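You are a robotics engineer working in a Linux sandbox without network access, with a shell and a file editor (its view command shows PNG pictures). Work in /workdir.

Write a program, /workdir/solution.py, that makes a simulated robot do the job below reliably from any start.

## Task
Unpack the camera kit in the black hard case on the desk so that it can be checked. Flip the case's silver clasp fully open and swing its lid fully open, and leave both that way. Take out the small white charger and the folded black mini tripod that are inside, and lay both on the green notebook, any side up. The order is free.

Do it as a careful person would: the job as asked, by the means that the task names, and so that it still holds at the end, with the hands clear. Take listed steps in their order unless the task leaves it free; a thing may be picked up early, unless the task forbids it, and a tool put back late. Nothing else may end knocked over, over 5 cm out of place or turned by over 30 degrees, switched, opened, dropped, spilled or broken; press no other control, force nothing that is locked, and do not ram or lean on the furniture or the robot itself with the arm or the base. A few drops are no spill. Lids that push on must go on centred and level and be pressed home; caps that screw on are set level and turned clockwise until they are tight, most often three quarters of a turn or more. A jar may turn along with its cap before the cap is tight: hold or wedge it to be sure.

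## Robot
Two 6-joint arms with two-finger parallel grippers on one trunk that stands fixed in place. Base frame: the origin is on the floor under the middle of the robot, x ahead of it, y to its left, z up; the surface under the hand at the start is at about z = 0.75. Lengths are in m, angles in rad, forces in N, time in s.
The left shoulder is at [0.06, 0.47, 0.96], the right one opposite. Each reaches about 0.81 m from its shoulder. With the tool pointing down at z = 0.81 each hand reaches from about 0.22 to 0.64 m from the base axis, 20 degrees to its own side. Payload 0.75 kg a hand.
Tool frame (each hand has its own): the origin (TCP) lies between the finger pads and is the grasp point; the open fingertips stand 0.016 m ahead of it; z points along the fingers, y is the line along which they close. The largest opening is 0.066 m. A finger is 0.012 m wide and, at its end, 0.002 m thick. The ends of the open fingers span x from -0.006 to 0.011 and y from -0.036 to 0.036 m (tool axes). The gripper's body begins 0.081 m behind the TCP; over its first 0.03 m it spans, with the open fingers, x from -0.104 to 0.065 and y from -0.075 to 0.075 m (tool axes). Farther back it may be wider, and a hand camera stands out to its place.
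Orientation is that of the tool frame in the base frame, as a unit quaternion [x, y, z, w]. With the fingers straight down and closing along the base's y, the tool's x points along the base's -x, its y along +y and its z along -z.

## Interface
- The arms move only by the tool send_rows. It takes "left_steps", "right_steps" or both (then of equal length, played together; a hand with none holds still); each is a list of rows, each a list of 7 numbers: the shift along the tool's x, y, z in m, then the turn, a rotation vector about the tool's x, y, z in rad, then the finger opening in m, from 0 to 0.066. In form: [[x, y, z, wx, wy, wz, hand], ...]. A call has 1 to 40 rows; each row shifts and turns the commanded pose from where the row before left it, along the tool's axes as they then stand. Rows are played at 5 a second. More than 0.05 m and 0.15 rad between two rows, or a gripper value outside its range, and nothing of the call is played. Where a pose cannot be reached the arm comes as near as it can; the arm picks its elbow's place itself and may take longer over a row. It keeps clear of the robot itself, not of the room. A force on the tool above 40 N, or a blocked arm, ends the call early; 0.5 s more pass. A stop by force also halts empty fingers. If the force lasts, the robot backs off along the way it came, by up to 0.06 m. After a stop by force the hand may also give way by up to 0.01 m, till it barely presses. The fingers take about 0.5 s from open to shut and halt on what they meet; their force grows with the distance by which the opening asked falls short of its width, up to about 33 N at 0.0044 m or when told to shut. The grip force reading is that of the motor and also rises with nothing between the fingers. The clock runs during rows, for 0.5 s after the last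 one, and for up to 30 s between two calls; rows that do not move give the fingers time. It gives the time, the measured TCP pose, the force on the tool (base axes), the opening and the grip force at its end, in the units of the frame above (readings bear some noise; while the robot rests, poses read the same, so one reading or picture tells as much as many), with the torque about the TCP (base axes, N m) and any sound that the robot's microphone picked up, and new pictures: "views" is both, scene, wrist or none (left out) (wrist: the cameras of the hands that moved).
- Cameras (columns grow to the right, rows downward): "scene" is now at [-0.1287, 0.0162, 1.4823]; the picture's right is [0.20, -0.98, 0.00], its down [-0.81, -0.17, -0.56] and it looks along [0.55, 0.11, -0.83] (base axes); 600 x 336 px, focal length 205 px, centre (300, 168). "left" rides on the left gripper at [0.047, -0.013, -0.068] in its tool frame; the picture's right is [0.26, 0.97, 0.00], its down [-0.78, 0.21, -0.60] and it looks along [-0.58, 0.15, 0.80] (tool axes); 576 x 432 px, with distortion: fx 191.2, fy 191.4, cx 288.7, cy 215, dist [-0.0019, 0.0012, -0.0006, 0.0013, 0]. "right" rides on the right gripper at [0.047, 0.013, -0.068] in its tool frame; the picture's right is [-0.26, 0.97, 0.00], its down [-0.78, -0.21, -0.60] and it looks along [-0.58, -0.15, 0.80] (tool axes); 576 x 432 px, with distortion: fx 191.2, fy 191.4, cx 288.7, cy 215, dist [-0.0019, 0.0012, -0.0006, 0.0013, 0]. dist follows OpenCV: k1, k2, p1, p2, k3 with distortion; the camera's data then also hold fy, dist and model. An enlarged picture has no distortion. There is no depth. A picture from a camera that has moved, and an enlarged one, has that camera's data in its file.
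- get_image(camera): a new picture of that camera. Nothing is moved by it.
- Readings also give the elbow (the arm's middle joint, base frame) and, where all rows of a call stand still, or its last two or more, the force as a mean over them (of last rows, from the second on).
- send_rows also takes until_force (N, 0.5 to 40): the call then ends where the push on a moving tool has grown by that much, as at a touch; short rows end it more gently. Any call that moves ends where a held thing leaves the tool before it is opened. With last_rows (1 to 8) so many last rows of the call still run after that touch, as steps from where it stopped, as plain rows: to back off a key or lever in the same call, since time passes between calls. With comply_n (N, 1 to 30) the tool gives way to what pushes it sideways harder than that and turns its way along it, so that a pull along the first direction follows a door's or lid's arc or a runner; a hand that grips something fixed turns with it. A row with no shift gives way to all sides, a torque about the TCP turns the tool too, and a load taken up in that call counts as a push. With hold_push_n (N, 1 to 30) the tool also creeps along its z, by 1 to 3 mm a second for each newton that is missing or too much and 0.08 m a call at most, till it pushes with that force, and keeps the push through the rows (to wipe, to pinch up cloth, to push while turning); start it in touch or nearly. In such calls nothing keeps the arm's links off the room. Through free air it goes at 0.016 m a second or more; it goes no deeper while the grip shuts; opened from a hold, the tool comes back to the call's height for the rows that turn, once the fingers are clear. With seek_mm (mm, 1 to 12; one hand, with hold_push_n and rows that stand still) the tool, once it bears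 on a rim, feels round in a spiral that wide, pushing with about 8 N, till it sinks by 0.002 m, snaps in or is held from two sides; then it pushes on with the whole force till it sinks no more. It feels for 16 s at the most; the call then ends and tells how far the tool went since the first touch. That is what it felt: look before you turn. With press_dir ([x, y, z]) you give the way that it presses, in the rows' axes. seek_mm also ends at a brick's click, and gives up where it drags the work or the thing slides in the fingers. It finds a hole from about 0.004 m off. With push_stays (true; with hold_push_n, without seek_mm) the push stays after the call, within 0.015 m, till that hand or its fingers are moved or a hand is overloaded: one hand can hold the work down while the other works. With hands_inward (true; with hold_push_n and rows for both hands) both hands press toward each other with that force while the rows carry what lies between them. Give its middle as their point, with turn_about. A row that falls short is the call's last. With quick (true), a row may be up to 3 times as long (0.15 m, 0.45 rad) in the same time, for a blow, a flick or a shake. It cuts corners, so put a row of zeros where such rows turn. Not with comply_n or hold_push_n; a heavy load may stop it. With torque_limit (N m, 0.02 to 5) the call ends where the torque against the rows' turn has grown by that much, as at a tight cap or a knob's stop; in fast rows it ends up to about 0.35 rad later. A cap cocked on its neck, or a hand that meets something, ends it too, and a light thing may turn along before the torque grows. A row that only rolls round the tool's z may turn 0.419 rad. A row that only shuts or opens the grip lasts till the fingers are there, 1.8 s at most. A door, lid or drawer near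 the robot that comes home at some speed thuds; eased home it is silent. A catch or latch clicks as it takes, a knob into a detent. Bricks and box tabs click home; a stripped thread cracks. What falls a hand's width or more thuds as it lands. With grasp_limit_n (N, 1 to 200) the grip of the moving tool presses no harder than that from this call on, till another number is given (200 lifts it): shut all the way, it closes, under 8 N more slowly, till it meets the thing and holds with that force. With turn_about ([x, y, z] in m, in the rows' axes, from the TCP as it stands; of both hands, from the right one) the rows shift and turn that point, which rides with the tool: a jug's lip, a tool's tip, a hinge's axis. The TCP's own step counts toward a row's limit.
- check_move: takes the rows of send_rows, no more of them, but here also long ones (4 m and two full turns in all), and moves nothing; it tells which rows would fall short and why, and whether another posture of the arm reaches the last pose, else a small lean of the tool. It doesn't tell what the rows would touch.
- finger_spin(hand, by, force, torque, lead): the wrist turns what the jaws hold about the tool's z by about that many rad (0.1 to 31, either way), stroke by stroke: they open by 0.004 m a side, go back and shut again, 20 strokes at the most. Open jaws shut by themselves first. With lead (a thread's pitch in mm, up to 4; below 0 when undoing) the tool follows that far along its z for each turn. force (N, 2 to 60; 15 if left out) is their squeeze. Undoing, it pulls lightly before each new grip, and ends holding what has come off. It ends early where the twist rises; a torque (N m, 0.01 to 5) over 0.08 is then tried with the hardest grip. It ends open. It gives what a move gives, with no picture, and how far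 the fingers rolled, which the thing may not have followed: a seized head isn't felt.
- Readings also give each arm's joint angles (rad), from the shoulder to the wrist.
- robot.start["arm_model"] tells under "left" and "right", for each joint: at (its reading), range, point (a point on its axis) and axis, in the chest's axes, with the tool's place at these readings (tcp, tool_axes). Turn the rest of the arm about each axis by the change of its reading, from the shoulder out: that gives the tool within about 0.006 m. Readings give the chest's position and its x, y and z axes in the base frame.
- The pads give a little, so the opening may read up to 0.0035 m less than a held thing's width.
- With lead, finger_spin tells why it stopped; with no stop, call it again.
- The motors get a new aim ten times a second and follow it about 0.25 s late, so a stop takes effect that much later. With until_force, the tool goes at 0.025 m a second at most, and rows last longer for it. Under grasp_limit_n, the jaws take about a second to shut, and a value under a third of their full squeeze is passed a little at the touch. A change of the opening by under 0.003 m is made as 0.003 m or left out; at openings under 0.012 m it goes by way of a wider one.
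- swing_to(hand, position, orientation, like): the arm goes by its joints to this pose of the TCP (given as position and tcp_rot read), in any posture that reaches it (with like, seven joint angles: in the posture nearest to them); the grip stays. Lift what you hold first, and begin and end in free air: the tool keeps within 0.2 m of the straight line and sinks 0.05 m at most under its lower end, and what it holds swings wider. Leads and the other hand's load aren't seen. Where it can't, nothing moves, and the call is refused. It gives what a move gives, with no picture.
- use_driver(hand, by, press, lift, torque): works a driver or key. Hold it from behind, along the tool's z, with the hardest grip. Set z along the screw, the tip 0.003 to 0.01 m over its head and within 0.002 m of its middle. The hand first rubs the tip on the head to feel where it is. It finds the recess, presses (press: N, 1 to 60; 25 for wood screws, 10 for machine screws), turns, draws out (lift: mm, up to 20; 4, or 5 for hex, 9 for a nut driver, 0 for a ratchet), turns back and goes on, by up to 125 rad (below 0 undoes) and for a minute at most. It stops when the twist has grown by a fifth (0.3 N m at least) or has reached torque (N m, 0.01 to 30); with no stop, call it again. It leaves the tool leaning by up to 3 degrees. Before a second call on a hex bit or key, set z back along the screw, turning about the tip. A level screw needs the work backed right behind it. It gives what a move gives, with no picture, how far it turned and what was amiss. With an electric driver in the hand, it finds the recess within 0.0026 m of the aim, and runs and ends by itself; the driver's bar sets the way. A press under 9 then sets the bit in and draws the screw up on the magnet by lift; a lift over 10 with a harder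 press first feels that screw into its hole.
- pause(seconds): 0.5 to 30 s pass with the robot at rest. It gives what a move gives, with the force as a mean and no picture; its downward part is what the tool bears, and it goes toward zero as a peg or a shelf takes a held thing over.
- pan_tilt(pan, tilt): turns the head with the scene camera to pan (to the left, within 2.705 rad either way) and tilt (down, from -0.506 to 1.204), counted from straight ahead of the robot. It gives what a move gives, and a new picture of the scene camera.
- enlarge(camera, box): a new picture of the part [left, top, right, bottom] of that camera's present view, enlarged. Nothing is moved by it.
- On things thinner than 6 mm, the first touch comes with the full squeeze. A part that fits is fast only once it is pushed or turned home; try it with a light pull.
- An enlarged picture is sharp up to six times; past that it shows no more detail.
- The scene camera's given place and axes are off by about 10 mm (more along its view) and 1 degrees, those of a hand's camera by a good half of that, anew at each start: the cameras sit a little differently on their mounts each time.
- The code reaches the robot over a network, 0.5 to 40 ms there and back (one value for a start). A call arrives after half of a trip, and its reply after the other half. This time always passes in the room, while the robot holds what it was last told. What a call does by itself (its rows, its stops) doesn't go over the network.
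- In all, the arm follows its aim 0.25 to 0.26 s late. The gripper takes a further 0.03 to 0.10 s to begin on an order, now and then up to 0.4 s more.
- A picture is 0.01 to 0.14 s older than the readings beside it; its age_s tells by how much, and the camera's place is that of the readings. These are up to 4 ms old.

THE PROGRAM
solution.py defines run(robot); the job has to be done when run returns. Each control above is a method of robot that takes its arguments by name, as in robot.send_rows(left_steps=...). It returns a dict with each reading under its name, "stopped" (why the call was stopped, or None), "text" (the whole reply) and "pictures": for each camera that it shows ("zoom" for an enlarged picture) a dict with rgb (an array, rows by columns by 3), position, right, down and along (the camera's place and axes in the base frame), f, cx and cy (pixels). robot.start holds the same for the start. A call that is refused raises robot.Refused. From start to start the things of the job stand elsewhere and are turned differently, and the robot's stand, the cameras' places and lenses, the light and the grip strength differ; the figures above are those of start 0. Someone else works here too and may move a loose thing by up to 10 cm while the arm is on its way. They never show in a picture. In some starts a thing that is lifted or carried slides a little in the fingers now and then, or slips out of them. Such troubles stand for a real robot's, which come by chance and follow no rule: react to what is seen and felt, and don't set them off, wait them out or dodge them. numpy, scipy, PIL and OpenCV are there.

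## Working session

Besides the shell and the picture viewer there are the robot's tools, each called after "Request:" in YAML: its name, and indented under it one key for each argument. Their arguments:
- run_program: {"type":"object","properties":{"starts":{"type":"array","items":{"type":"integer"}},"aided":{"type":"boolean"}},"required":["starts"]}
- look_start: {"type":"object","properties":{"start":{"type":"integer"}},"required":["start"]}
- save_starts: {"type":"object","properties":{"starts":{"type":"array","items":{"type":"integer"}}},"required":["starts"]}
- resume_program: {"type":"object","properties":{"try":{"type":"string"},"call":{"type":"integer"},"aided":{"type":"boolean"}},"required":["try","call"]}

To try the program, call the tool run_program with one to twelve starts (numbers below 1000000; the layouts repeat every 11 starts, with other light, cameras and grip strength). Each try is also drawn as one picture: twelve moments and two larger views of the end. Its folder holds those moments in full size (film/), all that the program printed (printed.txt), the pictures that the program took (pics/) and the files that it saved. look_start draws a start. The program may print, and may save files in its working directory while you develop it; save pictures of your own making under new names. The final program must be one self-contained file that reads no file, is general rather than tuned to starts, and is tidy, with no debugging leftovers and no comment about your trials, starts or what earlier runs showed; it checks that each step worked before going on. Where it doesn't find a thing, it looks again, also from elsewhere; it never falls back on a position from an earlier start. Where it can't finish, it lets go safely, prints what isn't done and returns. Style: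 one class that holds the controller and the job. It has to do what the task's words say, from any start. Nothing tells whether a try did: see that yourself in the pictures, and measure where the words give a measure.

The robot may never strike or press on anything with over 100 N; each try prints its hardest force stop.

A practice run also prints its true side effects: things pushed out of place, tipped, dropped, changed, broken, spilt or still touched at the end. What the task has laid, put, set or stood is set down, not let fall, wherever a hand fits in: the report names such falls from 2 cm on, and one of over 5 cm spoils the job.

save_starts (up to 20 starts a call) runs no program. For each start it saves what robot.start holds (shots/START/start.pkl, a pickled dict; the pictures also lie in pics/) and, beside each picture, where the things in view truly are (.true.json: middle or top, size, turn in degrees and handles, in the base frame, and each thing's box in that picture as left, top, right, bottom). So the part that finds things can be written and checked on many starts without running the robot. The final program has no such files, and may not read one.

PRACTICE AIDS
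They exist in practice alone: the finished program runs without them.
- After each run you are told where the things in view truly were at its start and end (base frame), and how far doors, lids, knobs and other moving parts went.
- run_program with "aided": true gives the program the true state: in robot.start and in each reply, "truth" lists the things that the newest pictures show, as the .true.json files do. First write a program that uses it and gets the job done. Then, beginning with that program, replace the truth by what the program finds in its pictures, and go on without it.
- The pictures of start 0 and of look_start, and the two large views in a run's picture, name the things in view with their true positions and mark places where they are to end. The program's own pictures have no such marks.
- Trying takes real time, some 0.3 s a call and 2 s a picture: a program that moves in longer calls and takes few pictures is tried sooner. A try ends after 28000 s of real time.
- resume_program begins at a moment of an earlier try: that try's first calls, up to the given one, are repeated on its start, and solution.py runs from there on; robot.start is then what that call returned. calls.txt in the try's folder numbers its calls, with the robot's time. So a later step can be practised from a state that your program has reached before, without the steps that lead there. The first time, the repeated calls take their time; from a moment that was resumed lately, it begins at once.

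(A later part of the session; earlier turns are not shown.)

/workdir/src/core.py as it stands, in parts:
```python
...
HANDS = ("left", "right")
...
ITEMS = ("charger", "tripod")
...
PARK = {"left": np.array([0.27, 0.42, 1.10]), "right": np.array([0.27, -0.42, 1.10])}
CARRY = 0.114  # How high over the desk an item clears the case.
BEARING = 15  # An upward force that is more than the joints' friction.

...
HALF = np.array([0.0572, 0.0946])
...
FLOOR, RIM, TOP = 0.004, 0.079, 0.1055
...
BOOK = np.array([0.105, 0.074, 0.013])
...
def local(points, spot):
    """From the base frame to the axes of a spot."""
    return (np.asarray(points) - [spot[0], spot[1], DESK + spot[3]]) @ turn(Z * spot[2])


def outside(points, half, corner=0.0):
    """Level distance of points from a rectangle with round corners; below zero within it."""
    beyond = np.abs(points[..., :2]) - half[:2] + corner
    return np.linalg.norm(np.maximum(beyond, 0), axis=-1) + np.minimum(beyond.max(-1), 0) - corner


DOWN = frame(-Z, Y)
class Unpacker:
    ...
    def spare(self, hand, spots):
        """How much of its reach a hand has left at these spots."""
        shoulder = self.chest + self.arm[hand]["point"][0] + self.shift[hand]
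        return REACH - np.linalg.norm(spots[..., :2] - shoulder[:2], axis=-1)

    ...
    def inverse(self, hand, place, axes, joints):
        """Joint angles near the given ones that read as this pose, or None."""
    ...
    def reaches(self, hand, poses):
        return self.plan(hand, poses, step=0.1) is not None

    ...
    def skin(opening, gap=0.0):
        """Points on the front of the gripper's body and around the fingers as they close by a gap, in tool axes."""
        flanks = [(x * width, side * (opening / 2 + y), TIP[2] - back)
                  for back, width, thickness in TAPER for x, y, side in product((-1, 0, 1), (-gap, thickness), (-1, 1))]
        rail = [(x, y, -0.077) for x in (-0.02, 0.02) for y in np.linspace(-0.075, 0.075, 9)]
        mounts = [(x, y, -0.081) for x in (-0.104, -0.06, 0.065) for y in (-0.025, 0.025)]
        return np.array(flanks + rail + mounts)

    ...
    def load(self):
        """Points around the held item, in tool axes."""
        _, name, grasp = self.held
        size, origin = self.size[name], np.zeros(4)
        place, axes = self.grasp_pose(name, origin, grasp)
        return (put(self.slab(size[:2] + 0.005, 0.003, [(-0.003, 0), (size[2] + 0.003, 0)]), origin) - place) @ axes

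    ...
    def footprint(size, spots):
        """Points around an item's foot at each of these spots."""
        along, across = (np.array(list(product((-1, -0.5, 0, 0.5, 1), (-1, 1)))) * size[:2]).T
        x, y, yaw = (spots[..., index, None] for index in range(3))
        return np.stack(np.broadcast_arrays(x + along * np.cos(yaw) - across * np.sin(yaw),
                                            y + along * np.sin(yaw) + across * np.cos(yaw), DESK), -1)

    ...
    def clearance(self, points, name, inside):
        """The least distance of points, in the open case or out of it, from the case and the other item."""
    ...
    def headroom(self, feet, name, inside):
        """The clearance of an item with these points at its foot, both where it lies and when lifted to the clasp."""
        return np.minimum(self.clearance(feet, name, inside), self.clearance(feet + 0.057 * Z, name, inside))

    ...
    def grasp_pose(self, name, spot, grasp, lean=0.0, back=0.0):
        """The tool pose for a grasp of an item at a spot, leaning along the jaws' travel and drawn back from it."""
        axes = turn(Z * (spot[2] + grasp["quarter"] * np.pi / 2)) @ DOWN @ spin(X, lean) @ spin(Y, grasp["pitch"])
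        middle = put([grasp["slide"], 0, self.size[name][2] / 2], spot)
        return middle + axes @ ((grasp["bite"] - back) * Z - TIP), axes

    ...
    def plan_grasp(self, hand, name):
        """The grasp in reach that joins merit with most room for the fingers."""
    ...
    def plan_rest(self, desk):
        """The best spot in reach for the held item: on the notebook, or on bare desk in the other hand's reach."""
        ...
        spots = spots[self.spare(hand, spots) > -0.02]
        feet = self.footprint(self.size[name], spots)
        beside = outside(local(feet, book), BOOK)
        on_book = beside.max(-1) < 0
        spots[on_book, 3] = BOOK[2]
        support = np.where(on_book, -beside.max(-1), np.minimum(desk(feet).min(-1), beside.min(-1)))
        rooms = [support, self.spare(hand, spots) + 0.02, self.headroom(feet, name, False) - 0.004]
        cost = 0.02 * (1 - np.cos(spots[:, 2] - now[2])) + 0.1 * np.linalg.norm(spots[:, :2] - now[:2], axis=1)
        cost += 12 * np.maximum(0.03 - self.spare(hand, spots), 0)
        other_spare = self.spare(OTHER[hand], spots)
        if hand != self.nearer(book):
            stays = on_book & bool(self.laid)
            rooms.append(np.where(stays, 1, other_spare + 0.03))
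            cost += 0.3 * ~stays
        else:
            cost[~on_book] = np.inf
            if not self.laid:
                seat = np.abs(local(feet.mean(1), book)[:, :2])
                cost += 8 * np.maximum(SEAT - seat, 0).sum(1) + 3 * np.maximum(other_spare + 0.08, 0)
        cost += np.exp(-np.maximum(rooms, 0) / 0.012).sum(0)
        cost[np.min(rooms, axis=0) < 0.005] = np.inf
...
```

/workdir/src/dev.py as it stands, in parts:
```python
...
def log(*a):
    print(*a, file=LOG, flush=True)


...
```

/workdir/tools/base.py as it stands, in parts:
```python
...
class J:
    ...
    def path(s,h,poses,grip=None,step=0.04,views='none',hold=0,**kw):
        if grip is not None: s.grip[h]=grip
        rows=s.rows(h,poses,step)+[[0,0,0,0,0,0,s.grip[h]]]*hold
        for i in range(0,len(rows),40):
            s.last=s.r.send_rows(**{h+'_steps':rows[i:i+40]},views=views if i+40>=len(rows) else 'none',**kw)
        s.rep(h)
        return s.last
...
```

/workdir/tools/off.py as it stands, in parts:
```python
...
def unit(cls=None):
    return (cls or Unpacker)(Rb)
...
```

View /workdir/viz/m.png

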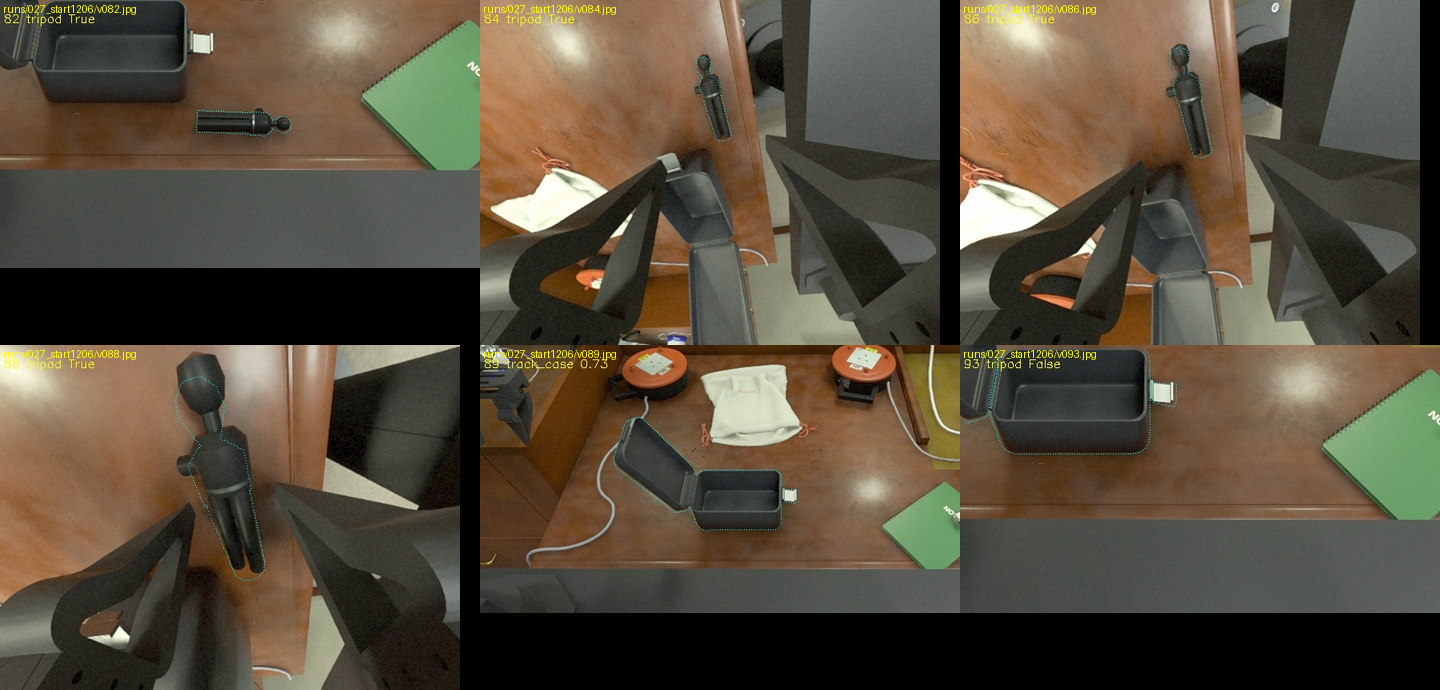

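```bash
cd /workdir && grep -l "held thing left" runs/*/log.txt; for f in $(grep -l "held thing left" runs/*/log.txt); do echo "== $f"; n=$(grep -n "held thing left" $f | head -1 | cut -d: -f1); sed -n "$((n-20)),$((n+14))p" $f | grep "picked\|rest \|_position\|TROUBLE\|notice inspect\|move carry\|stroke unpack\|CHAOS" | cut -c1-170; done 2>/dev/null | head -150
```

```text
runs/017_start1/log.txt
runs/018_start20/log.txt
runs/018_start5/log.txt
runs/020_start30/log.txt
runs/020_start5/log.txt
runs/021_start30/log.txt
runs/024_start45/log.txt
runs/026_start118/log.txt
runs/027_start1206/log.txt
runs/027_start1207/log.txt
== runs/017_start1/log.txt
left_position: [0.3495, 0.1568, 0.805]
right_position: [0.2736, -0.4183, 1.096]
TROUBLE ~~~~~~~~^^^^^^^^^^^^
  v036 notice inspect charger  False m0.39 0.31 0.31 0.27 0.02
== runs/018_start20/log.txt
  picked 0.023 32.8
left_position: [0.2739, 0.4189, 1.0958]
right_position: [0.3102, -0.069, 0.8028]
TROUBLE unpack RuntimeError('the right hand was stopped: stopped in row 8 (right hand): the held thing left the tool; the commanded pose is now the measured one') ['unpac
  v076 notice inspect charger  [ 289.3 -159.    73.6   13. ] m0.83 0.89 0.41
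  v077 notice inspect tripod  [325.4 -21.9 327.    0. ] m0.31
== runs/018_start5/log.txt
  picked 0.0419 31.2
   stroke unpack left err [-0.  -0.1 -3.5] F [-3.1, 2.3, -9.2] open 0.0419 q [1.5 1.2 0.5] 
left_position: [0.3936, 0.1657, 0.8875]
right_position: [0.2707, -0.4202, 1.0964]
TROUBLE unpack RuntimeError('the left hand was stopped: stopped in row 6 (left hand): the held thing left the tool; the commanded pose is now the measured one') ['unpack'
  v036 notice inspect charger  False m0.40 0.08 0.16 0.16 0.06
== runs/020_start30/log.txt
  picked 0.0235 33.2
TROUBLE unpack RuntimeError('the tripod slipped out') ['unpack', 'set_down']
left_position: [0.3666, 0.0839, 0.877]
right_position: [0.2738, -0.4191, 1.0959]
TROUBLE draw_back RuntimeError('the left hand was stopped: stopped in row 10 (left hand): the held thing left the tool; the commanded pose is now the measured one') ['dra
  v065 notice inspect charger  [ 383.7 -244.4  135.4   13. ] h24 m0.97 0.74 0.44 0.44 0.12 0.27 0.08 m0.63 0.43
  v066 notice inspect tripod  False h25 m0.22
== runs/020_start5/log.txt
  picked 0.0419 30.8
left_position: [0.4004, 0.1681, 0.8094]
right_position: [0.2714, -0.4197, 1.0956]
TROUBLE unpack RuntimeError('the left hand was stopped: stopped in row 7 (left hand): the held thing left the tool; the commanded pose is now the measured one') ['unpack'
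  v038 notice inspect charger  False h24 m0.36 m0.40 0.29 m0.36
== runs/021_start30/log.txt
  picked charger 0.042 33.3 firm True
   stroke unpack left err [-0.1 -0.6 -4.1] F [-2.0, 1.9, -8.9] open 0.042 q [1.7 0.9 0.8] 
left_position: [0.3566, 0.1395, 0.889]
right_position: [0.2708, -0.4198, 1.0968]
TROUBLE unpack RuntimeError('the left hand was stopped: stopped in row 6 (left hand): the held thing left the tool; the commanded pose is now the measured one') ['unpack'
  v049 notice inspect charger  False h24 m0.33 m0.34 m0.36
== runs/024_start45/log.txt
  picked tripod 0.0213 30.4 firm True
   stroke unpack right err [ 1.5  0.5 -5.9] F [-0.6, 0.5, -9.8] open 0.0213 q [1.2 1.1 2.4] 
left_position: [0.2701, 0.4197, 1.0965]
right_position: [0.2866, -0.0025, 0.8721]
TROUBLE unpack RuntimeError('the right hand was stopped: stopped in row 4 (right hand): the held thing left the tool; the commanded pose is now the measured one') ['unpac
  v170 notice inspect tripod  [362.9   5.  267.    0. ] h25 m0.72
== runs/026_start118/log.txt
  picked tripod 0.0246 33.0 firm True
   stroke unpack left err [-0.6  0.9 -4.5] F [-1.6, 2.3, -10.3] open 0.0246 z 51 q [ 1.5  1.  -0.6] 
  rest left [250. -60. 105.   0.] front 0.196 book -0.221 desk 0.031 spare 0.036 0.125
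left_position: [0.3627, 0.0861, 0.8602]
right_position: [0.2704, -0.4202, 1.0966]
TROUBLE unpack RuntimeError('the left hand was stopped: stopped in row 4 (left hand): the held thing left the tool; the commanded pose is now the measured one') ['unpack'
  v070 notice inspect charger  [ 304.9 -359.4   44.3   13. ] h24 m0.98 0.90 0.51 0.50 0.08 0.44 0.43 0.12 0.40
  v071 notice inspect tripod  False h25 m0.24
== runs/027_start1206/log.txt
  picked tripod 0.0211 33.5 firm True
   stroke unpack right err [ 0.4  0.6 -3.5] F [-1.1, -1.9, -10.1] open 0.0211 z 46 q [ 1.5  1.  -0.5] 
  rest right [ 260. -310.    0.   13.] front 0.188 book 0.019 desk 0.000 spare -0.217 0.300
left_position: [0.2707, 0.4197, 1.0955]
right_position: [0.2731, -0.0449, 0.8171]
TROUBLE unpack RuntimeError('the right hand was stopped: stopped in row 4 (right hand): the held thing left the tool; the commanded pose is now the measured one') ['unpac
  v092 notice inspect charger  [ 289.6 -396.   120.3   13. ] h24 m0.98 0.72 0.32 0.34 0.08 0.32 0.30 0.28 m0.63
  v093 notice inspect tripod  False h25 m0.25
== runs/027_start1207/log.txt
  picked tripod 0.0249 32.7 firm True
   stroke unpack right err [-0.7 -2.1 -5.1] F [-1.0, -1.3, -9.5] open 0.0249 z 45 q [1.6 1.  2.4] 
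  rest right [ 320. -290.   45.   13.] front 0.224 book 0.027 desk 0.000 spare -0.207 0.286
left_position: [0.2707, 0.4201, 1.0965]
right_position: [0.272, -0.0605, 0.8151]
TROUBLE unpack RuntimeError('the right hand was stopped: stopped in row 4 (right hand): the held thing left the tool; the commanded pose is now the measured one') ['unpac
  v095 notice inspect charger  [ 409.9 -292.8   44.7   13. ] h24 m0.98 0.68 0.46 0.34 0.31 0.44 0.45 0.09 0.41
  v096 notice inspect tripod  [268.3 -53.2 111.    0. ] h25 m0.83
```

```bash
cd /workdir && for f in runs/026_*/log.txt runs/027_*/log.txt; do echo -n "$(basename $(dirname $f)) "; grep -m1 "^inspect" $f | sed 's/.*case \[\([^]]*\)\].*/case \1/' | tr '\n' ' '; echo; awk '/picked/{n=$2} /  rest left/{print "     ", n, $0}' $f | cut -c1-140; done
```

```text
026_start110 case 362.7 112.3   0.2   0.  
      charger   rest left [280. -30.  60.   0.] front 0.220 book -0.223 desk 0.037 spare 0.032 0.113
      tripod   rest left [260. -40.  90.   0.] front 0.220 book -0.245 desk 0.030 spare 0.032 0.132
      tripod   rest left [260. -40.  90.   0.] front 0.220 book -0.245 desk 0.030 spare 0.032 0.132
026_start111 case 343.9 135.3   0.3   0.  
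      charger   rest left [270. -40. 105.   0.] front 0.204 book -0.094 desk 0.047 spare 0.044 0.093
      tripod   rest left [300. -40. 330.   0.] front 0.204 book -0.110 desk 0.044 spare 0.031 0.079
026_start112 case 353.4 108.4   1.3   0.  
      charger   rest left [270. -30.  60.   0.] front 0.212 book -0.187 desk 0.036 spare 0.038 0.111
      tripod   rest left [260. -30. 105.   0.] front 0.212 book -0.223 desk 0.025 spare 0.037 0.120
026_start113 case 357.1 144.8  -0.1   0.  
      charger   rest left [270.   0.  90.   0.] front 0.220 book -0.090 desk 0.036 spare 0.083 0.075
      tripod   rest left [250. -20.  90.   0.] front 0.220 book -0.112 desk 0.022 spare 0.072 0.113
026_start114 case 348.8 122.4   1.    0.  
      charger   rest left [280. -60.  90.   0.] front 0.208 book -0.139 desk 0.058 spare 0.042 0.101
      tripod   rest left [300. -60. 135.   0.] front 0.208 book -0.161 desk 0.047 spare 0.033 0.093
026_start115 case 415.4 137.3   0.3   0.  
      charger   rest left [330. -20.  90.   0.] front 0.272 book -0.085 desk 0.043 spare 0.051 0.067
      tripod   rest left [350. -20. 315.   0.] front 0.272 book -0.110 desk 0.029 spare 0.041 0.052
      tripod   rest left [350. -20. 315.   0.] front 0.272 book -0.110 desk 0.029 spare 0.041 0.052
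026_start116 case 386.5 148.6  -0.3   0.  
      charger   rest left [300. -10.  90.   0.] front 0.240 book -0.098 desk 0.042 spare 0.067 0.092
      tripod   rest left [330. -30.   0.   0.] front 0.240 book -0.071 desk 0.030 spare 0.036 0.082
026_start117 case 374.4 108.1  -0.6   0.  
      charger   rest left [280. -40.  90.   0.] front 0.232 book -0.191 desk 0.034 spare 0.032 0.122
      tripod   rest left [280. -40. 285.   0.] front 0.232 book -0.223 desk 0.025 spare 0.032 0.126
026_start118 case 339.1  89.2   0.4   0.  
      charger   rest left [260. -60.  75.   0.] front 0.196 book -0.184 desk 0.041 spare 0.033 0.116
      tripod   rest left [250. -60. 105.   0.] front 0.196 book -0.221 desk 0.031 spare 0.036 0.125
      tripod   rest left [250. -60. 105.   0.] front 0.196 book -0.221 desk 0.031 spare 0.038 0.125
026_start119 case 353.   88.3   0.8   0.  
      charger   rest left [260. -60.  90.   0.] front 0.208 book -0.079 desk 0.034 spare 0.034 0.125
      tripod   rest left [250. -40. 105.   0.] front 0.208 book -0.134 desk 0.019 spare 0.054 0.114
026_start120 case 353.7 157.4   1.3   0.  
      charger   rest left [270. -40. 105.  13.] front 0.216 book 0.038 desk 0.000 spare 0.032 0.120
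      tripod   rest left [280. -40.  60.  13.] front 0.216 book 0.016 desk 0.000 spare 0.028 0.121
027_start1201 case 399.6  96.8   0.6   0.  
      charger   rest left [310. -50.  75.   0.] front 0.252 book -0.190 desk 0.039 spare 0.032 0.121
      tripod   rest left [300. -50. 105.   0.] front 0.252 book -0.227 desk 0.025 spare 0.032 0.132
027_start1202 case 382.4 158.5  -1.2   0.  
      charger   rest left [290.  10.  90.   0.] front 0.236 book -0.093 desk 0.038 spare 0.080 0.081
      tripod   rest left [280.  10.  90.   0.] front 0.236 book -0.125 desk 0.026 spare 0.083 0.086
027_start1203 case 349.1 137.8  -0.4   0.  
      charger   rest left [280. -50.  90.   0.] front 0.208 book -0.126 desk 0.058 spare 0.038 0.104
      tripod   rest left [260. -60.  90.   0.] front 0.208 book -0.156 desk 0.044 spare 0.033 0.125
027_start1204 case 401.1 127.1   0.1   0.  
      charger   rest left [320. -20.  90.   0.] front 0.264 book -0.085 desk 0.042 spare 0.057 0.049
      tripod   rest left [350. -30. 150.   0.] front 0.260 book -0.090 desk 0.034 spare 0.032 0.053
027_start1205 case 385.5 141.7  -0.2   0.  
      charger   rest left [300. -10.  90.   0.] front 0.244 book -0.097 desk 0.042 spare 0.074 0.078
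      tripod   rest left [280.   0.  90.   0.] front 0.244 book -0.146 desk 0.026 spare 0.089 0.080
027_start1206 case 323.2  87.9   0.1   0.  
      charger   rest left [240. -50.  75.   0.] front 0.188 book -0.196 desk 0.033 spare 0.037 0.111
      tripod   rest left [230. -60.  90.   0.] front 0.188 book -0.220 desk 0.028 spare 0.030 0.134
027_start1207 case 369.1 102.9   0.5   0.  
      charger   rest left [290. -50.  60.   0.] front 0.224 book -0.184 desk 0.040 spare 0.030 0.121
      tripod   rest left [280. -50. 105.   0.] front 0.224 book -0.223 desk 0.032 spare 0.032 0.124
027_start1208 case 371.1  91.6  -0.1   0.  
      charger   rest left [280. -50.  75.   0.] front 0.228 book -0.082 desk 0.033 spare 0.041 0.119
      tripod   rest left [290. -50. 315.   0.] front 0.228 book -0.109 desk 0.017 spare 0.035 0.116
027_start1209 case 361.1 149.2  -0.6   0.  
      charger   rest left [270. -50. 105.  13.] front 0.216 book 0.040 desk 0.000 spare 0.033 0.123
      tripod   rest left [280. -50.  45.  13.] front 0.216 book 0.016 desk 0.000 spare 0.029 0.120
027_start1210 case 351.3 109.3  -0.5   0.  
      charger   rest left [260. -40.  90.   0.] front 0.208 book -0.213 desk 0.038 spare 0.030 0.124
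      tripod   rest left [240. -40.  90.   0.] front 0.208 book -0.251 desk 0.024 spare 0.039 0.130
027_start1211 case 363.2 156.4   0.    0.  
      charger   rest left [280. -20.  90.   0.] front 0.220 book -0.097 desk 0.046 spare 0.047 0.098
      tripod   rest left [260. -10.  90.   0.] front 0.220 book -0.146 desk 0.032 spare 0.063 0.100
```

```bash
cd /workdir && cat tools/off.py | head -70; cat /tmp/g1.py | head -60; ls shots | head -50; cat tools/sum.py
```

```text
import sys, pickle, numpy as np, cv2
sys.path.insert(0,'/workdir/src')
import importlib, core
from core import *
class Rb:
    start=pickle.load(open('/workdir/shots/1/start.pkl','rb'))
    check_move=staticmethod(lambda **k:{'text':''})
def unit(cls=None):
    return (cls or Unpacker)(Rb)
def load(run):
    return {r[1]:r for r in pickle.load(open(f'/workdir/runs/{run}/data.pkl','rb'))}
def setup(u,r):
    _,n,pic,name,around,reach,case,lid,clasp,spot=r[:10]
    u.case,u.lid,u.clasp,u.spot=case.copy(),lid,clasp,dict(spot)
    return pic,name,around,reach
def crop(u,pic,point,half=70,scale=4,parts=None,gamma=0.6,text=''):
    im=(255*(pic['rgb']/255)**gamma).astype(np.uint8)
    c=u.project(pic,point)
    M=np.array([[scale,0,scale*(half-c[0])],[0,scale,scale*(half-c[1])]],np.float32)
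    out=cv2.warpAffine(im,M,(2*half*scale,2*half*scale),flags=cv2.INTER_CUBIC)
    if parts is not None:
        pts,_=u.outline(pic,parts)
        for p in u.project(pic,pts):
            q=M@[p[0],p[1],1]
            cv2.circle(out,(int(q[0]),int(q[1])),1,(0,255,255),-1)
    cv2.putText(out,text,(4,16),0,0.5,(255,255,0))
    return out
def sheet(ims,cols,path='/workdir/viz/m.png'):
    while len(ims)%cols: ims.append(np.zeros_like(ims[0]))
    cv2.imwrite(path,np.vstack([np.hstack(ims[i:i+cols]) for i in range(0,len(ims),cols)])[...,::-1])
import sys,time; sys.path.insert(0,'/workdir/tools')
from off import *
def show(u,hand,name,tag):
    t=time.time()
    try:
        g=u.plan_grasp(hand,name); p,a=u.grasp_pose(name,u.spot[name],g,g['lean'])
        u.held=hand,name,g
        n=u.plan_nudge(); u.held=None
        print(tag,{k:round(float(v),4) for k,v in g.items()},'clear %.4f'%u.clearance(u.skin(g['opening'])@a.T+p,name,u.in_case(u.spot[name])),'nudge',np.round(local(put([0,0,0],n),u.case)*1000),round(np.degrees(n[2]-u.spot[name][2])),'%.1fs'%(time.time()-t))
    except RuntimeError as e: print(tag,e,'%.1fs'%(time.time()-t))
def at(u,x,y,yaw,level): return np.array([*put([x,y,0],u.case)[:2],np.radians(yaw)+u.case[2],level])
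u=unit(); u.case=np.array([0.366,0.15,-0.05,0]); u.lid=115; u.clasp=100; u.front=0.22
for h in HANDS: u.goal[h]=u.inverse(h,PARK[h],DOWN,u.arm[h]['at'])
u.spot={'notebook':np.array([0.33,-0.22,0,0])}
u.spot['charger']=at(u,-0.025,0.01,90,FLOOR); u.spot['tripod']=at(u,0.031,-0.02,90,FLOOR)
show(u,'left','charger','c0')
for v in (1,2):
    u.size['charger']=SIZES['charger'][v]
    for yaw in (0,90): u.spot['charger']=at(u,-0.03,0.01,yaw,FLOOR); show(u,'left','charger',f'c v{v} {yaw}')
u.size['charger']=SIZES['charger'][0]
u.spot['charger']=at(u,-0.033,0.066,90,FLOOR); show(u,'left','charger','corner')
u.spot['charger']=at(u,-0.033,-0.052,90,FLOOR); show(u,'left','charger','corner2')
del u.spot['charger']
show(u,'left','tripod','t0')
u.spot['tripod']=at(u,0.04,-0.02,90,FLOOR); show(u,'left','tripod','t wall')
u.spot['tripod']=at(u,0.0,0,55,FLOOR); show(u,'left','tripod','t diag')
u.spot['tripod']=at(u,-0.035,-0.135,-32,0); show(u,'right','tripod','t 20')
u.spot['tripod']=at(u,0,-0.11,0,0); show(u,'right','tripod','t under')
del u.spot['tripod']
for x,y,yaw in ((0.01,-0.121,112),(0,-0.114,0),(0.02,-0.114,0),(0.02,-0.117,90),(0.03,-0.123,45),(-0.08,-0.17,110)):
    u.spot['charger']=at(u,x,y,yaw,0); show(u,'right','charger',f'c {x} {y} {yaw}')
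0
1
10
11
12
13
14
15
16
17
18
19
2
3
4
5
6
7
8
9
import sys,re,glob,numpy as np
for d in sorted(glob.glob(f'/workdir/runs/{sys.argv[1]}_start*'),key=lambda d:int(d.split('start')[1])):
    L=open(d+'/log.txt').read().split('\n')
    F=[(np.linalg.norm(eval(m.group(1))),l.split()[1]) for l in L for m in [re.search(r' F (\[.*?\])',l)] if m]
    ins=[l for l in L if l.startswith('inspect')]
    low=[l.split()[0]+':'+l.split()[1][:3]+l.split()[-1] for l in L if re.search(r'v\d+ (register|track_case|calibrate).*share (0\.[0-5]\d)',l)]
    miss=[l.split()[0]+':'+l.split()[2]+':'+l.split()[3][:4] for l in L if ' notice ' in l and 'False' in l]
    print(d.split('/')[-1],len(ins),'maxF %.0f %s'%max(F),ins[-1][8:] if ins else '','\n   low',' '.join(low),'| miss',' '.join(miss))
    for l in L:
        if l.startswith('TROUBLE') or 'Error' in l: print('    ',l[:230])
```

```bash
cd /workdir && cp src/core.py tools/core9.py && python - <<'EOF'
import json,glob
for n in range(11):
    f=glob.glob(f'shots/{n}/pics/*scene*.true.json')[0]
    t=json.load(open(f))
    t=t if isinstance(t,list) else t.get('things',t)
    print(n,[(x['name'][-8:],x.get('centre'),x.get('yaw')) for x in t if 'note' in x['name'] or x['name'].endswith('case')])
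EOF
grep -n "rest right" runs/02[67]_*/log.txt | cut -d/ -f2- | sed 's/log.txt:[0-9]*://' | cut -c1-130 | awk 'NR%2==0' | head -30
```

```text
0 [('notebook', [0.327, -0.307, 0.756], -88.0), ('ard case', [0.36, 0.096, 0.789], 0.0)]
1 [('notebook', [0.326, -0.221, 0.756], 159.0), ('ard case', [0.36, 0.146, 0.789], 0.0)]
2 [('notebook', [0.397, -0.291, 0.756], -7.0), ('ard case', [0.36, 0.096, 0.789], 0.0)]
3 [('notebook', [0.364, -0.16, 0.756], -124.0), ('ard case', [0.36, 0.146, 0.789], 0.0)]
4 [('notebook', [0.36, -0.249, 0.756], -139.0), ('ard case', [0.36, 0.146, 0.789], 0.0)]
5 [('notebook', [0.345, -0.189, 0.756], -21.0), ('ard case', [0.41, 0.146, 0.789], 0.0)]
6 [('notebook', [0.305, -0.18, 0.756], -169.0), ('ard case', [0.36, 0.146, 0.789], 0.0)]
7 [('notebook', [0.318, -0.336, 0.756], -144.0), ('ard case', [0.36, 0.096, 0.789], 0.0)]
8 [('notebook', [0.344, -0.303, 0.756], 131.0), ('ard case', [0.36, 0.096, 0.789], 0.0)]
9 [('notebook', [0.3, -0.221, 0.756], -21.0), ('ard case', [0.36, 0.096, 0.789], 0.0)]
10 [('notebook', [0.295, -0.085, 0.756], -170.0), ('ard case', [0.36, 0.146, 0.789], 0.0)]
026_start110/  rest right [ 300. -300.  135.   13.] front 0.220 book 0.022 desk 0.000 spare -0.227 0.308
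026_start110/  rest right [ 300. -300.  135.   13.] front 0.220 book 0.022 desk 0.000 spare -0.227 0.308
026_start111/  rest right [ 340. -230.  255.   13.] front 0.204 book 0.029 desk 0.000 spare -0.158 0.200
026_start112/  rest right [ 420. -300.   75.   13.] front 0.212 book 0.032 desk 0.000 spare -0.274 0.194
026_start113/  rest right [ 330. -140.   90.   13.] front 0.220 book 0.019 desk 0.000 spare -0.070 0.164
026_start114/  rest right [ 370. -300.   90.   13.] front 0.208 book 0.026 desk 0.000 spare -0.214 0.223
026_start115/  rest right [ 360. -180.   30.   13.] front 0.272 book 0.024 desk 0.000 spare -0.105 0.173
026_start116/  rest right [ 320. -150.  330.   13.] front 0.240 book 0.021 desk 0.000 spare -0.071 0.195
026_start117/  rest right [ 340. -350.  345.   13.] front 0.232 book 0.024 desk 0.000 spare -0.281 0.306
026_start118/  rest right [ 320. -280.  210.   13.] front 0.196 book 0.026 desk 0.000 spare -0.192 0.251
026_start119/  rest right [ 270. -240.   75.   13.] front 0.208 book 0.030 desk 0.000 spare -0.141 0.272
026_start120/  rest right [ 330. -120.  105.   13.] front 0.216 book 0.027 desk 0.000 spare -0.062 0.155
027_start1201/  rest right [ 470. -310.   75.   13.] front 0.252 book 0.032 desk 0.000 spare -0.274 0.201
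027_start1202/  rest right [ 400. -170.  105.   13.] front 0.236 book 0.026 desk 0.000 spare -0.130 0.166
027_start1203/  rest right [ 330. -290.  135.   13.] front 0.208 book 0.027 desk 0.000 spare -0.206 0.255
027_start1204/  rest right [ 380. -200.   75.   13.] front 0.260 book 0.026 desk 0.000 spare -0.130 0.151
027_start1205/  rest right [ 360. -170.  105.   13.] front 0.244 book 0.028 desk 0.000 spare -0.098 0.182
027_start1206/  rest right [ 260. -310.    0.   13.] front 0.188 book 0.019 desk 0.000 spare -0.217 0.300
027_start1207/  rest right [ 320. -290.   45.   13.] front 0.224 book 0.027 desk 0.000 spare -0.207 0.286
027_start1208/  rest right [ 270. -270.   75.   13.] front 0.228 book 0.028 desk 0.000 spare -0.165 0.308
027_start1209/  rest right [ 330. -140.  105.   13.] front 0.216 book 0.023 desk 0.000 spare -0.071 0.165
027_start1210/  rest right [ 340. -300.   45.   13.] front 0.208 book 0.024 desk 0.000 spare -0.240 0.260
027_start1211/  rest right [ 350. -240.   60.   13.] front 0.220 book 0.023 desk 0.000 spare -0.184 0.232
```

```bash
cd /workdir && python - <<'EOF'
import re
s=open('src/core.py').read()
s=s.replace('''        cost += 12 * np.maximum(0.03 - self.spare(hand, spots), 0)
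''','''        cost += 12 * np.maximum(0.03 - self.spare(hand, spots), 0)
        # The tripod rolls sideways, so it is safest far from the desk's edge and pointing at it.
        rolling = 0.3 + 0.7 * np.abs(np.sin(spots[:, 2])) if name == "tripod" else 1
        cost += KE * np.exp((self.front - spots[:, 0]) / rolling / LE)
''')
s=s.replace("BEARING = 15","KE, LE = 1, 0.05\nBEARING = 15")
open('src/core.py','w').write(s)
EOF
cat > /tmp/r1.py <<'EOF'
import sys,time,json,glob; sys.path.insert(0,'/workdir/tools')
from off import *
lay=[]
for n in range(11):
    t=json.load(open(glob.glob(f'/workdir/shots/{n}/pics/*scene*.true.json')[0])); t=t if isinstance(t,list) else t.get('things',t)
    b=[x for x in t if 'note' in x['name']][0]; c=[x for x in t if x['name'].endswith('case')][0]
    lay.append((np.array([*c['centre'][:2],0,0]),np.array([*b['centre'][:2],np.radians(b['yaw']),0])))
for KE,LE in [(0,0.05),(1,0.05),(2,0.05),(1,0.08)]:
  core.KE,core.LE=KE,LE
  print(KE,LE)
  for n,(case,book) in enumerate(lay):
    out=[]
    for name in ITEMS:
        u=unit(); u.case=case; u.lid=115; u.clasp=100; u.front=case[0]-0.14
        for h in HANDS: u.goal[h]=u.inverse(h,PARK[h],DOWN,u.arm[h]['at'])
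        u.spot={'notebook':book,name:np.array([case[0],case[1]-0.02,np.pi/2,FLOOR])}
        if name=='tripod':
            u.laid={'charger'}; u.spot['charger']=np.array([book[0],book[1]-0.05,0,0.013])
        g=u.plan_grasp('left',name); u.held='left',name,g
        p,a=u.grasp_pose(name,u.spot[name],g,0,0.03); u.pose=lambda h:(p,a)
        def desk(pts):
            l=local(pts,case)
            return np.maximum(np.min([pts[...,0]-u.front,outside(l-[0.03,0,0],HALF+[0.03,0.003]),outside(l-[0.04,-0.112,0],np.array([0.015,0.02])),outside(local(pts,book),BOOK)],0),0)
        s=u.plan_rest(desk); f=u.footprint(u.size[name],s)
        out.append('%s x-front %.0f y %.0f yaw %.0f lvl %.0f spare %.0f %.0f desk %.0f head %.0f'%(name[:3],(s[0]-u.front)*1000,s[1]*1000,np.degrees(s[2]),s[3]*1000,u.spare('left',s)*1000,u.spare('right',s)*1000,desk(f).min()*1000,u.headroom(f,name,False)*1000))
    print('  ',n,' | '.join(out))
EOF
python /tmp/r1.py
```

```text
0 0.05
   0 cha x-front 60 y -50 yaw 60 lvl 0 spare 30 121 desk 34 head 40 | tri x-front 40 y -50 yaw 90 lvl 0 spare 38 130 desk 28 head 32
   1 cha x-front 70 y -40 yaw 90 lvl 0 spare 36 107 desk 52 head 52 | tri x-front 90 y -30 yaw 315 lvl 0 spare 36 89 desk 38 head 47
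   2 cha x-front 60 y -50 yaw 60 lvl 0 spare 30 121 desk 34 head 40 | tri x-front 40 y -50 yaw 90 lvl 0 spare 38 130 desk 28 head 32
   3 cha x-front 60 y -30 yaw 90 lvl 0 spare 49 103 desk 42 head 54 | tri x-front 40 y -50 yaw 90 lvl 0 spare 38 130 desk 28 head 61
   4 cha x-front 70 y -40 yaw 90 lvl 0 spare 36 107 desk 52 head 52 | tri x-front 60 y -50 yaw 90 lvl 0 spare 30 121 desk 42 head 50
   5 cha x-front 60 y -20 yaw 90 lvl 0 spare 36 70 desk 42 head 50 | tri x-front 70 y -20 yaw 300 lvl 0 spare 31 65 desk 31 head 42
   6 cha x-front 60 y -40 yaw 90 lvl 0 spare 40 112 desk 42 head 59 | tri x-front 90 y -20 yaw 330 lvl 0 spare 45 80 desk 34 head 39
   7 cha x-front 60 y -50 yaw 60 lvl 0 spare 30 121 desk 34 head 40 | tri x-front 40 y -50 yaw 90 lvl 0 spare 38 130 desk 28 head 32
   8 cha x-front 60 y -50 yaw 60 lvl 0 spare 30 121 desk 34 head 40 | tri x-front 40 y -50 yaw 90 lvl 0 spare 38 130 desk 28 head 32
   9 cha x-front 60 y -50 yaw 60 lvl 0 spare 30 121 desk 34 head 40 | tri x-front 50 y -50 yaw 105 lvl 0 spare 34 125 desk 21 head 37
   10 cha x-front 10 y -70 yaw 105 lvl 13 spare 29 160 desk 0 head 120 | tri x-front 50 y -60 yaw 15 lvl 13 spare 25 134 desk 0 head 45
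1 0.05
   0 cha x-front 60 y -50 yaw 60 lvl 0 spare 30 121 desk 34 head 40 | tri x-front 60 y -50 yaw 105 lvl 0 spare 30 121 desk 25 head 28
   1 cha x-front 90 y -30 yaw 135 lvl 0 spare 36 89 desk 51 head 40 | tri x-front 90 y -30 yaw 180 lvl 0 spare 36 89 desk 32 head 35
   2 cha x-front 60 y -50 yaw 60 lvl 0 spare 30 121 desk 34 head 40 | tri x-front 60 y -50 yaw 105 lvl 0 spare 30 121 desk 25 head 28
   3 cha x-front 70 y -20 yaw 135 lvl 0 spare 54 90 desk 42 head 47 | tri x-front 60 y -40 yaw 75 lvl 0 spare 40 112 desk 33 head 39
   4 cha x-front 90 y -30 yaw 135 lvl 0 spare 36 89 desk 51 head 40 | tri x-front 90 y -30 yaw 180 lvl 0 spare 36 89 desk 32 head 35
   5 cha x-front 70 y -20 yaw 120 lvl 0 spare 31 65 desk 42 head 48 | tri x-front 80 y -20 yaw 315 lvl 0 spare 26 60 desk 31 head 46
   6 cha x-front 90 y -30 yaw 135 lvl 0 spare 36 89 desk 45 head 40 | tri x-front 90 y -30 yaw 180 lvl 0 spare 36 89 desk 32 head 35
   7 cha x-front 60 y -50 yaw 60 lvl 0 spare 30 121 desk 34 head 40 | tri x-front 60 y -50 yaw 105 lvl 0 spare 30 121 desk 25 head 28
   8 cha x-front 60 y -50 yaw 60 lvl 0 spare 30 121 desk 34 head 40 | tri x-front 60 y -50 yaw 105 lvl 0 spare 30 121 desk 25 head 28
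   9 cha x-front 60 y -50 yaw 60 lvl 0 spare 30 121 desk 34 head 40 | tri x-front 60 y -50 yaw 105 lvl 0 spare 30 121 desk 24 head 28
   10 cha x-front 80 y -50 yaw 15 lvl 13 spare 22 111 desk 0 head 53 | tri x-front 50 y -60 yaw 0 lvl 13 spare 25 134 desk 0 head 45
2 0.05
   0 cha x-front 70 y -50 yaw 75 lvl 0 spare 26 116 desk 33 head 32 | tri x-front 80 y -60 yaw 345 lvl 0 spare 13 120 desk 21 head 27
   1 cha x-front 100 y -30 yaw 150 lvl 0 spare 31 84 desk 52 head 35 | tri x-front 90 y -30 yaw 180 lvl 0 spare 36 89 desk 32 head 35
   2 cha x-front 70 y -50 yaw 75 lvl 0 spare 26 116 desk 33 head 32 | tri x-front 80 y -60 yaw 345 lvl 0 spare 13 120 desk 21 head 27
   3 cha x-front 80 y -20 yaw 45 lvl 0 spare 49 85 desk 36 head 39 | tri x-front 70 y -20 yaw 0 lvl 0 spare 54 90 desk 11 head 25
   4 cha x-front 100 y -30 yaw 150 lvl 0 spare 31 84 desk 52 head 35 | tri x-front 90 y -30 yaw 180 lvl 0 spare 36 89 desk 32 head 35
   5 cha x-front 80 y -20 yaw 120 lvl 0 spare 26 60 desk 41 head 39 | tri x-front 90 y -20 yaw 330 lvl 0 spare 20 54 desk 34 head 39
   6 cha x-front 100 y -30 yaw 150 lvl 0 spare 31 84 desk 43 head 35 | tri x-front 90 y -30 yaw 180 lvl 0 spare 36 89 desk 32 head 35
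   7 cha x-front 70 y -50 yaw 75 lvl 0 spare 26 116 desk 33 head 32 | tri x-front 80 y -60 yaw 345 lvl 0 spare 13 120 desk 21 head 27
   8 cha x-front 70 y -50 yaw 75 lvl 0 spare 26 116 desk 33 head 32 | tri x-front 80 y -60 yaw 345 lvl 0 spare 13 120 desk 21 head 27
   9 cha x-front 70 y -50 yaw 75 lvl 0 spare 26 116 desk 33 head 32 | tri x-front 80 y -60 yaw 345 lvl 0 spare 13 120 desk 21 head 27
   10 cha x-front 100 y -50 yaw 15 lvl 13 spare 14 101 desk 0 head 45 | tri x-front 60 y -60 yaw 0 lvl 13 spare 21 130 desk 0 head 45
1 0.08
   0 cha x-front 60 y -50 yaw 60 lvl 0 spare 30 121 desk 34 head 40 | tri x-front 60 y -50 yaw 105 lvl 0 spare 30 121 desk 25 head 28
   1 cha x-front 100 y -30 yaw 150 lvl 0 spare 31 84 desk 52 head 35 | tri x-front 90 y -30 yaw 180 lvl 0 spare 36 89 desk 32 head 35
   2 cha x-front 60 y -50 yaw 60 lvl 0 spare 30 121 desk 34 head 40 | tri x-front 60 y -50 yaw 105 lvl 0 spare 30 121 desk 25 head 28
   3 cha x-front 80 y -20 yaw 45 lvl 0 spare 49 85 desk 36 head 39 | tri x-front 60 y -40 yaw 75 lvl 0 spare 40 112 desk 33 head 39
   4 cha x-front 100 y -30 yaw 150 lvl 0 spare 31 84 desk 52 head 35 | tri x-front 90 y -30 yaw 180 lvl 0 spare 36 89 desk 32 head 35
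   5 cha x-front 70 y -20 yaw 120 lvl 0 spare 31 65 desk 42 head 48 | tri x-front 80 y -20 yaw 180 lvl 0 spare 26 60 desk 22 head 25
   6 cha x-front 100 y -30 yaw 150 lvl 0 spare 31 84 desk 43 head 35 | tri x-front 90 y -30 yaw 180 lvl 0 spare 36 89 desk 32 head 35
   7 cha x-front 60 y -50 yaw 60 lvl 0 spare 30 121 desk 34 head 40 | tri x-front 60 y -50 yaw 105 lvl 0 spare 30 121 desk 25 head 28
   8 cha x-front 60 y -50 yaw 60 lvl 0 spare 30 121 desk 34 head 40 | tri x-front 60 y -50 yaw 105 lvl 0 spare 30 121 desk 25 head 28
   9 cha x-front 60 y -50 yaw 60 lvl 0 spare 30 121 desk 34 head 40 | tri x-front 80 y -60 yaw 345 lvl 0 spare 13 120 desk 21 head 27
   10 cha x-front 80 y -50 yaw 15 lvl 13 spare 22 111 desk 0 head 53 | tri x-front 70 y -50 yaw 0 lvl 13 spare 26 116 desk 0 head 55
```

```bash
cd /workdir && python - <<'EOF'
import sys,re,glob; sys.path.insert(0,'tools')
from off import *
rows=[]
for f in glob.glob('runs/02[4567]_*/log.txt'):
    for l in open(f):
        m=re.search(r'(move|stroke) (\w+) (left|right) err \[(.*?)\] F (\[.*?\]) open \S+ z (\d+) q \[(.*?)\]',l)
        if m and m[2] in('carry','hunt','pick','park','set_down') and m[1]=='move':
            F=np.array(eval(m[5])); q=np.array(m[7].split(),float); e=np.array(m[4].split(),float)
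            rows.append((q[0],np.linalg.norm(F),F[2],np.linalg.norm(e)))
r=np.array(rows)
for q in np.unique(r[:,0]):
    k=r[r[:,0]==q]; print(q,len(k),'F mean %.1f max %.1f Fz max %.1f err mean %.1f max %.1f'%(k[:,1].mean(),k[:,1].max(),k[:,2].max(),k[:,3].mean(),k[:,3].max()))
u=unit()
print(u.arm['left']['range'], u.arm['left']['point'], u.arm['left']['tcp'])
for sp in (0.05,0.03,0.013,0,-0.01):
    d=0.595-sp; p=np.array([0.30,0.47-np.sqrt(d*d-0.24**2),0])
    print(sp,[None if (j:=u.inverse('left',p+[0,0,z],DOWN,u.arm['left']['at'])) is None else round(j[3],2) for z in (0.77,0.82,0.85,0.885,0.95)])
EOF
grep -B3 -A9 "STOP" runs/027_start1206/log.txt | grep "left_joint\|left_pos\|left_force" 
```

```text
0.2 1 F mean 6.7 max 6.7 Fz max -4.5 err mean 3.9 max 3.9
0.3 2 F mean 17.5 max 19.2 Fz max -2.0 err mean 12.4 max 20.1
0.4 4 F mean 30.0 max 32.2 Fz max 3.5 err mean 5.6 max 14.8
0.5 8 F mean 29.9 max 39.2 Fz max 6.3 err mean 10.1 max 19.3
0.6 5 F mean 17.6 max 37.3 Fz max 4.6 err mean 6.2 max 15.9
0.7 21 F mean 18.5 max 34.0 Fz max 4.7 err mean 2.8 max 16.3
0.8 29 F mean 18.1 max 30.5 Fz max 4.6 err mean 3.1 max 10.1
0.9 38 F mean 13.4 max 30.5 Fz max 6.1 err mean 3.1 max 12.9
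1.0 33 F mean 13.7 max 27.9 Fz max 5.6 err mean 2.4 max 6.6
1.1 30 F mean 15.4 max 26.8 Fz max 4.4 err mean 2.1 max 5.1
1.2 79 F mean 13.6 max 25.2 Fz max 6.7 err mean 1.7 max 6.7
1.3 133 F mean 13.1 max 24.4 Fz max 6.8 err mean 1.7 max 4.6
1.4 148 F mean 11.9 max 22.2 Fz max 14.7 err mean 1.8 max 5.9
1.5 152 F mean 11.8 max 22.3 Fz max 9.2 err mean 1.6 max 5.3
1.6 136 F mean 10.6 max 20.7 Fz max 7.1 err mean 1.6 max 3.7
1.7 53 F mean 11.7 max 19.6 Fz max 6.2 err mean 1.5 max 3.8
1.8 51 F mean 11.5 max 19.0 Fz max 6.5 err mean 1.4 max 3.1
1.9 29 F mean 9.7 max 17.6 Fz max 6.3 err mean 1.6 max 2.3
2.0 15 F mean 7.1 max 13.2 Fz max 6.5 err mean 1.4 max 2.5
2.1 12 F mean 7.4 max 15.5 Fz max 6.6 err mean 1.4 max 2.1
2.2 16 F mean 9.5 max 13.7 Fz max 7.0 err mean 1.4 max 3.2
2.3 12 F mean 8.5 max 15.8 Fz max 7.0 err mean 1.3 max 1.8
2.4 4 F mean 9.1 max 12.9 Fz max 7.6 err mean 1.0 max 1.4
2.5 1 F mean 7.1 max 7.1 Fz max 6.1 err mean 1.3 max 1.3
[[-3.05433  3.05433]
 [-1.81514  1.22173]
 [ 0.       0.     ]
 [ 0.03491  3.10669]
 [-3.05433  3.05433]
 [-1.8326   2.19911]
 [-3.05433  3.05433]] [[ 0.06    0.47   -0.048 ]
 [ 0.06    0.47    0.    ]
 [ 0.06    0.47    0.    ]
 [ 0.0983  0.4258  0.3002]
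 [ 0.2261  0.2782  0.3433]
 [ 0.29    0.2044  0.3649]
 [ 0.2891  0.2051  0.2601]] [0.2883 0.2058 0.1651]
0.05 [np.float64(1.1), np.float64(1.07), np.float64(1.04), np.float64(0.99), np.float64(0.81)]
0.03 [np.float64(0.93), np.float64(0.9), np.float64(0.87), np.float64(0.8), np.float64(0.56)]
0.013 [np.float64(0.76), np.float64(0.72), np.float64(0.67), np.float64(0.57), None]
0 [np.float64(0.57), np.float64(0.52), np.float64(0.43), None, None]
-0.01 [None, None, None, None, None]
left_position: [0.2707, 0.4197, 1.0955]
left_force: [-1.2, 1.8, -1.2]
left_joint angles: [0.234, -0.452, 0.0, 1.89, 0.002, 1.719, 0.236]
left_position: [0.4688, 0.0621, 0.9303]
left_force: [-19.8, 20.5, -7.1]
left_joint angles: [0.789, 0.909, 0.0, 0.553, -0.016, 1.649, 0.773]
left_position: [0.4683, 0.0626, 0.9297]
left_force: [-19.7, 19.6, -7.2]
left_joint angles: [0.789, 0.904, 0.0, 0.564, -0.016, 1.646, 0.78]
```

```bash
cd /workdir && cat > /tmp/r2.py <<'EOF'
import sys,time,json,glob; sys.path.insert(0,'/workdir/tools')
from off import *
case=np.array([0.36,0.096,0,0]); book=np.array([0.327,-0.307,1.5,0]); name='tripod'
u=unit(); u.case=case; u.lid=115; u.clasp=100; u.front=case[0]-0.14
for h in HANDS: u.goal[h]=u.inverse(h,PARK[h],DOWN,u.arm[h]['at'])
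u.spot={'notebook':book,name:np.array([case[0],case[1]-0.02,np.pi/2,FLOOR])}
g=u.plan_grasp('left',name); u.held='left',name,g; print(g)
for yaw in range(0,360,15):
    best=None
    for x,y in product(np.arange(0.25,0.36,0.005),np.arange(-0.09,0,0.005)):
        s=np.array([x,y,np.radians(yaw),0]); f=u.footprint(u.size[name],s)
        p,a=u.grasp_pose(name,s,g)
        cl=u.clearance(u.skin(0.05)@a.T+p,name,False); hd=u.headroom(f,name,False); ed=f[:,0].min()-u.front
        if cl>0.008 and hd>0.022 and ed>0.018:
            sp=u.spare('left',s); run=(x-u.front)/max(abs(np.sin(s[2])),0.3)
            c=12*max(0.03-sp,0)+1.5*np.exp(-run/0.06)
            if best is None or c<best[0]: best=(c,x-u.front,y,sp,cl,hd,ed,run,u.reaches('left',[(p+CARRY*Z,a),(p,a)]))
    print(yaw,None if best is None else np.round(np.array(best)*1000))
EOF
python /tmp/r2.py
```

```text
{'quarter': 0, 'lean': 0, 'pitch': 0, 'slide': 0, 'bite': np.float64(0.0085), 'gap': np.float64(0.007), 'opening': np.float64(0.038)}
0 [ 329.   80.  -70.    4.   14.   25.   22.  267. 1000.]
15 [494.  80. -85. -10.  18.  25.  21. 267.   0.]
30 None
45 [773.  70. -90. -10.  22.  24.  21.  99.   0.]
60 [ 690.   60.  -70.   12.   22.   22.   21.   69. 1000.]
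75 [ 750.   50.  -65.   20.   21.   22.   23.   52. 1000.]
90 [ 652.   50.  -50.   34.   19.   23.   38.   50. 1000.]
105 [ 563.   65.  -55.   24.   11.   24.   38.   67. 1000.]
120 [579.  60. -60.  21.   9.  46.  21.  69.   0.]
135 [488.  75. -65.  11.   9.  48.  26. 106.   0.]
150 [465.  75. -75.   1.  10.  50.  19. 150.   0.]
165 [494.  80. -85. -10.  11.  50.  21. 267.   0.]
180 [ 329.   80.  -70.    4.   18.   25.   22.  267. 1000.]
195 [494.  80. -85. -10.  18.  25.  21. 267.   0.]
210 None
225 [773.  70. -90. -10.  30.  24.  21.  99.   0.]
240 [ 690.   60.  -70.   12.   22.   22.   21.   69. 1000.]
255 [ 750.   50.  -65.   20.   22.   22.   23.   52. 1000.]
270 [ 652.   50.  -50.   34.   22.   23.   38.   50. 1000.]
285 [ 508.   65.  -50.   28.   11.   23.   38.   67. 1000.]
300 [ 543.   70.  -60.   17.    9.   37.   31.   81. 1000.]
315 [ 441.   70.  -60.   17.    8.   47.   21.   99. 1000.]
330 [465.  75. -75.   1.  12.  50.  19. 150.   0.]
345 [494.  80. -85. -10.  10.  50.  21. 267.   0.]
```

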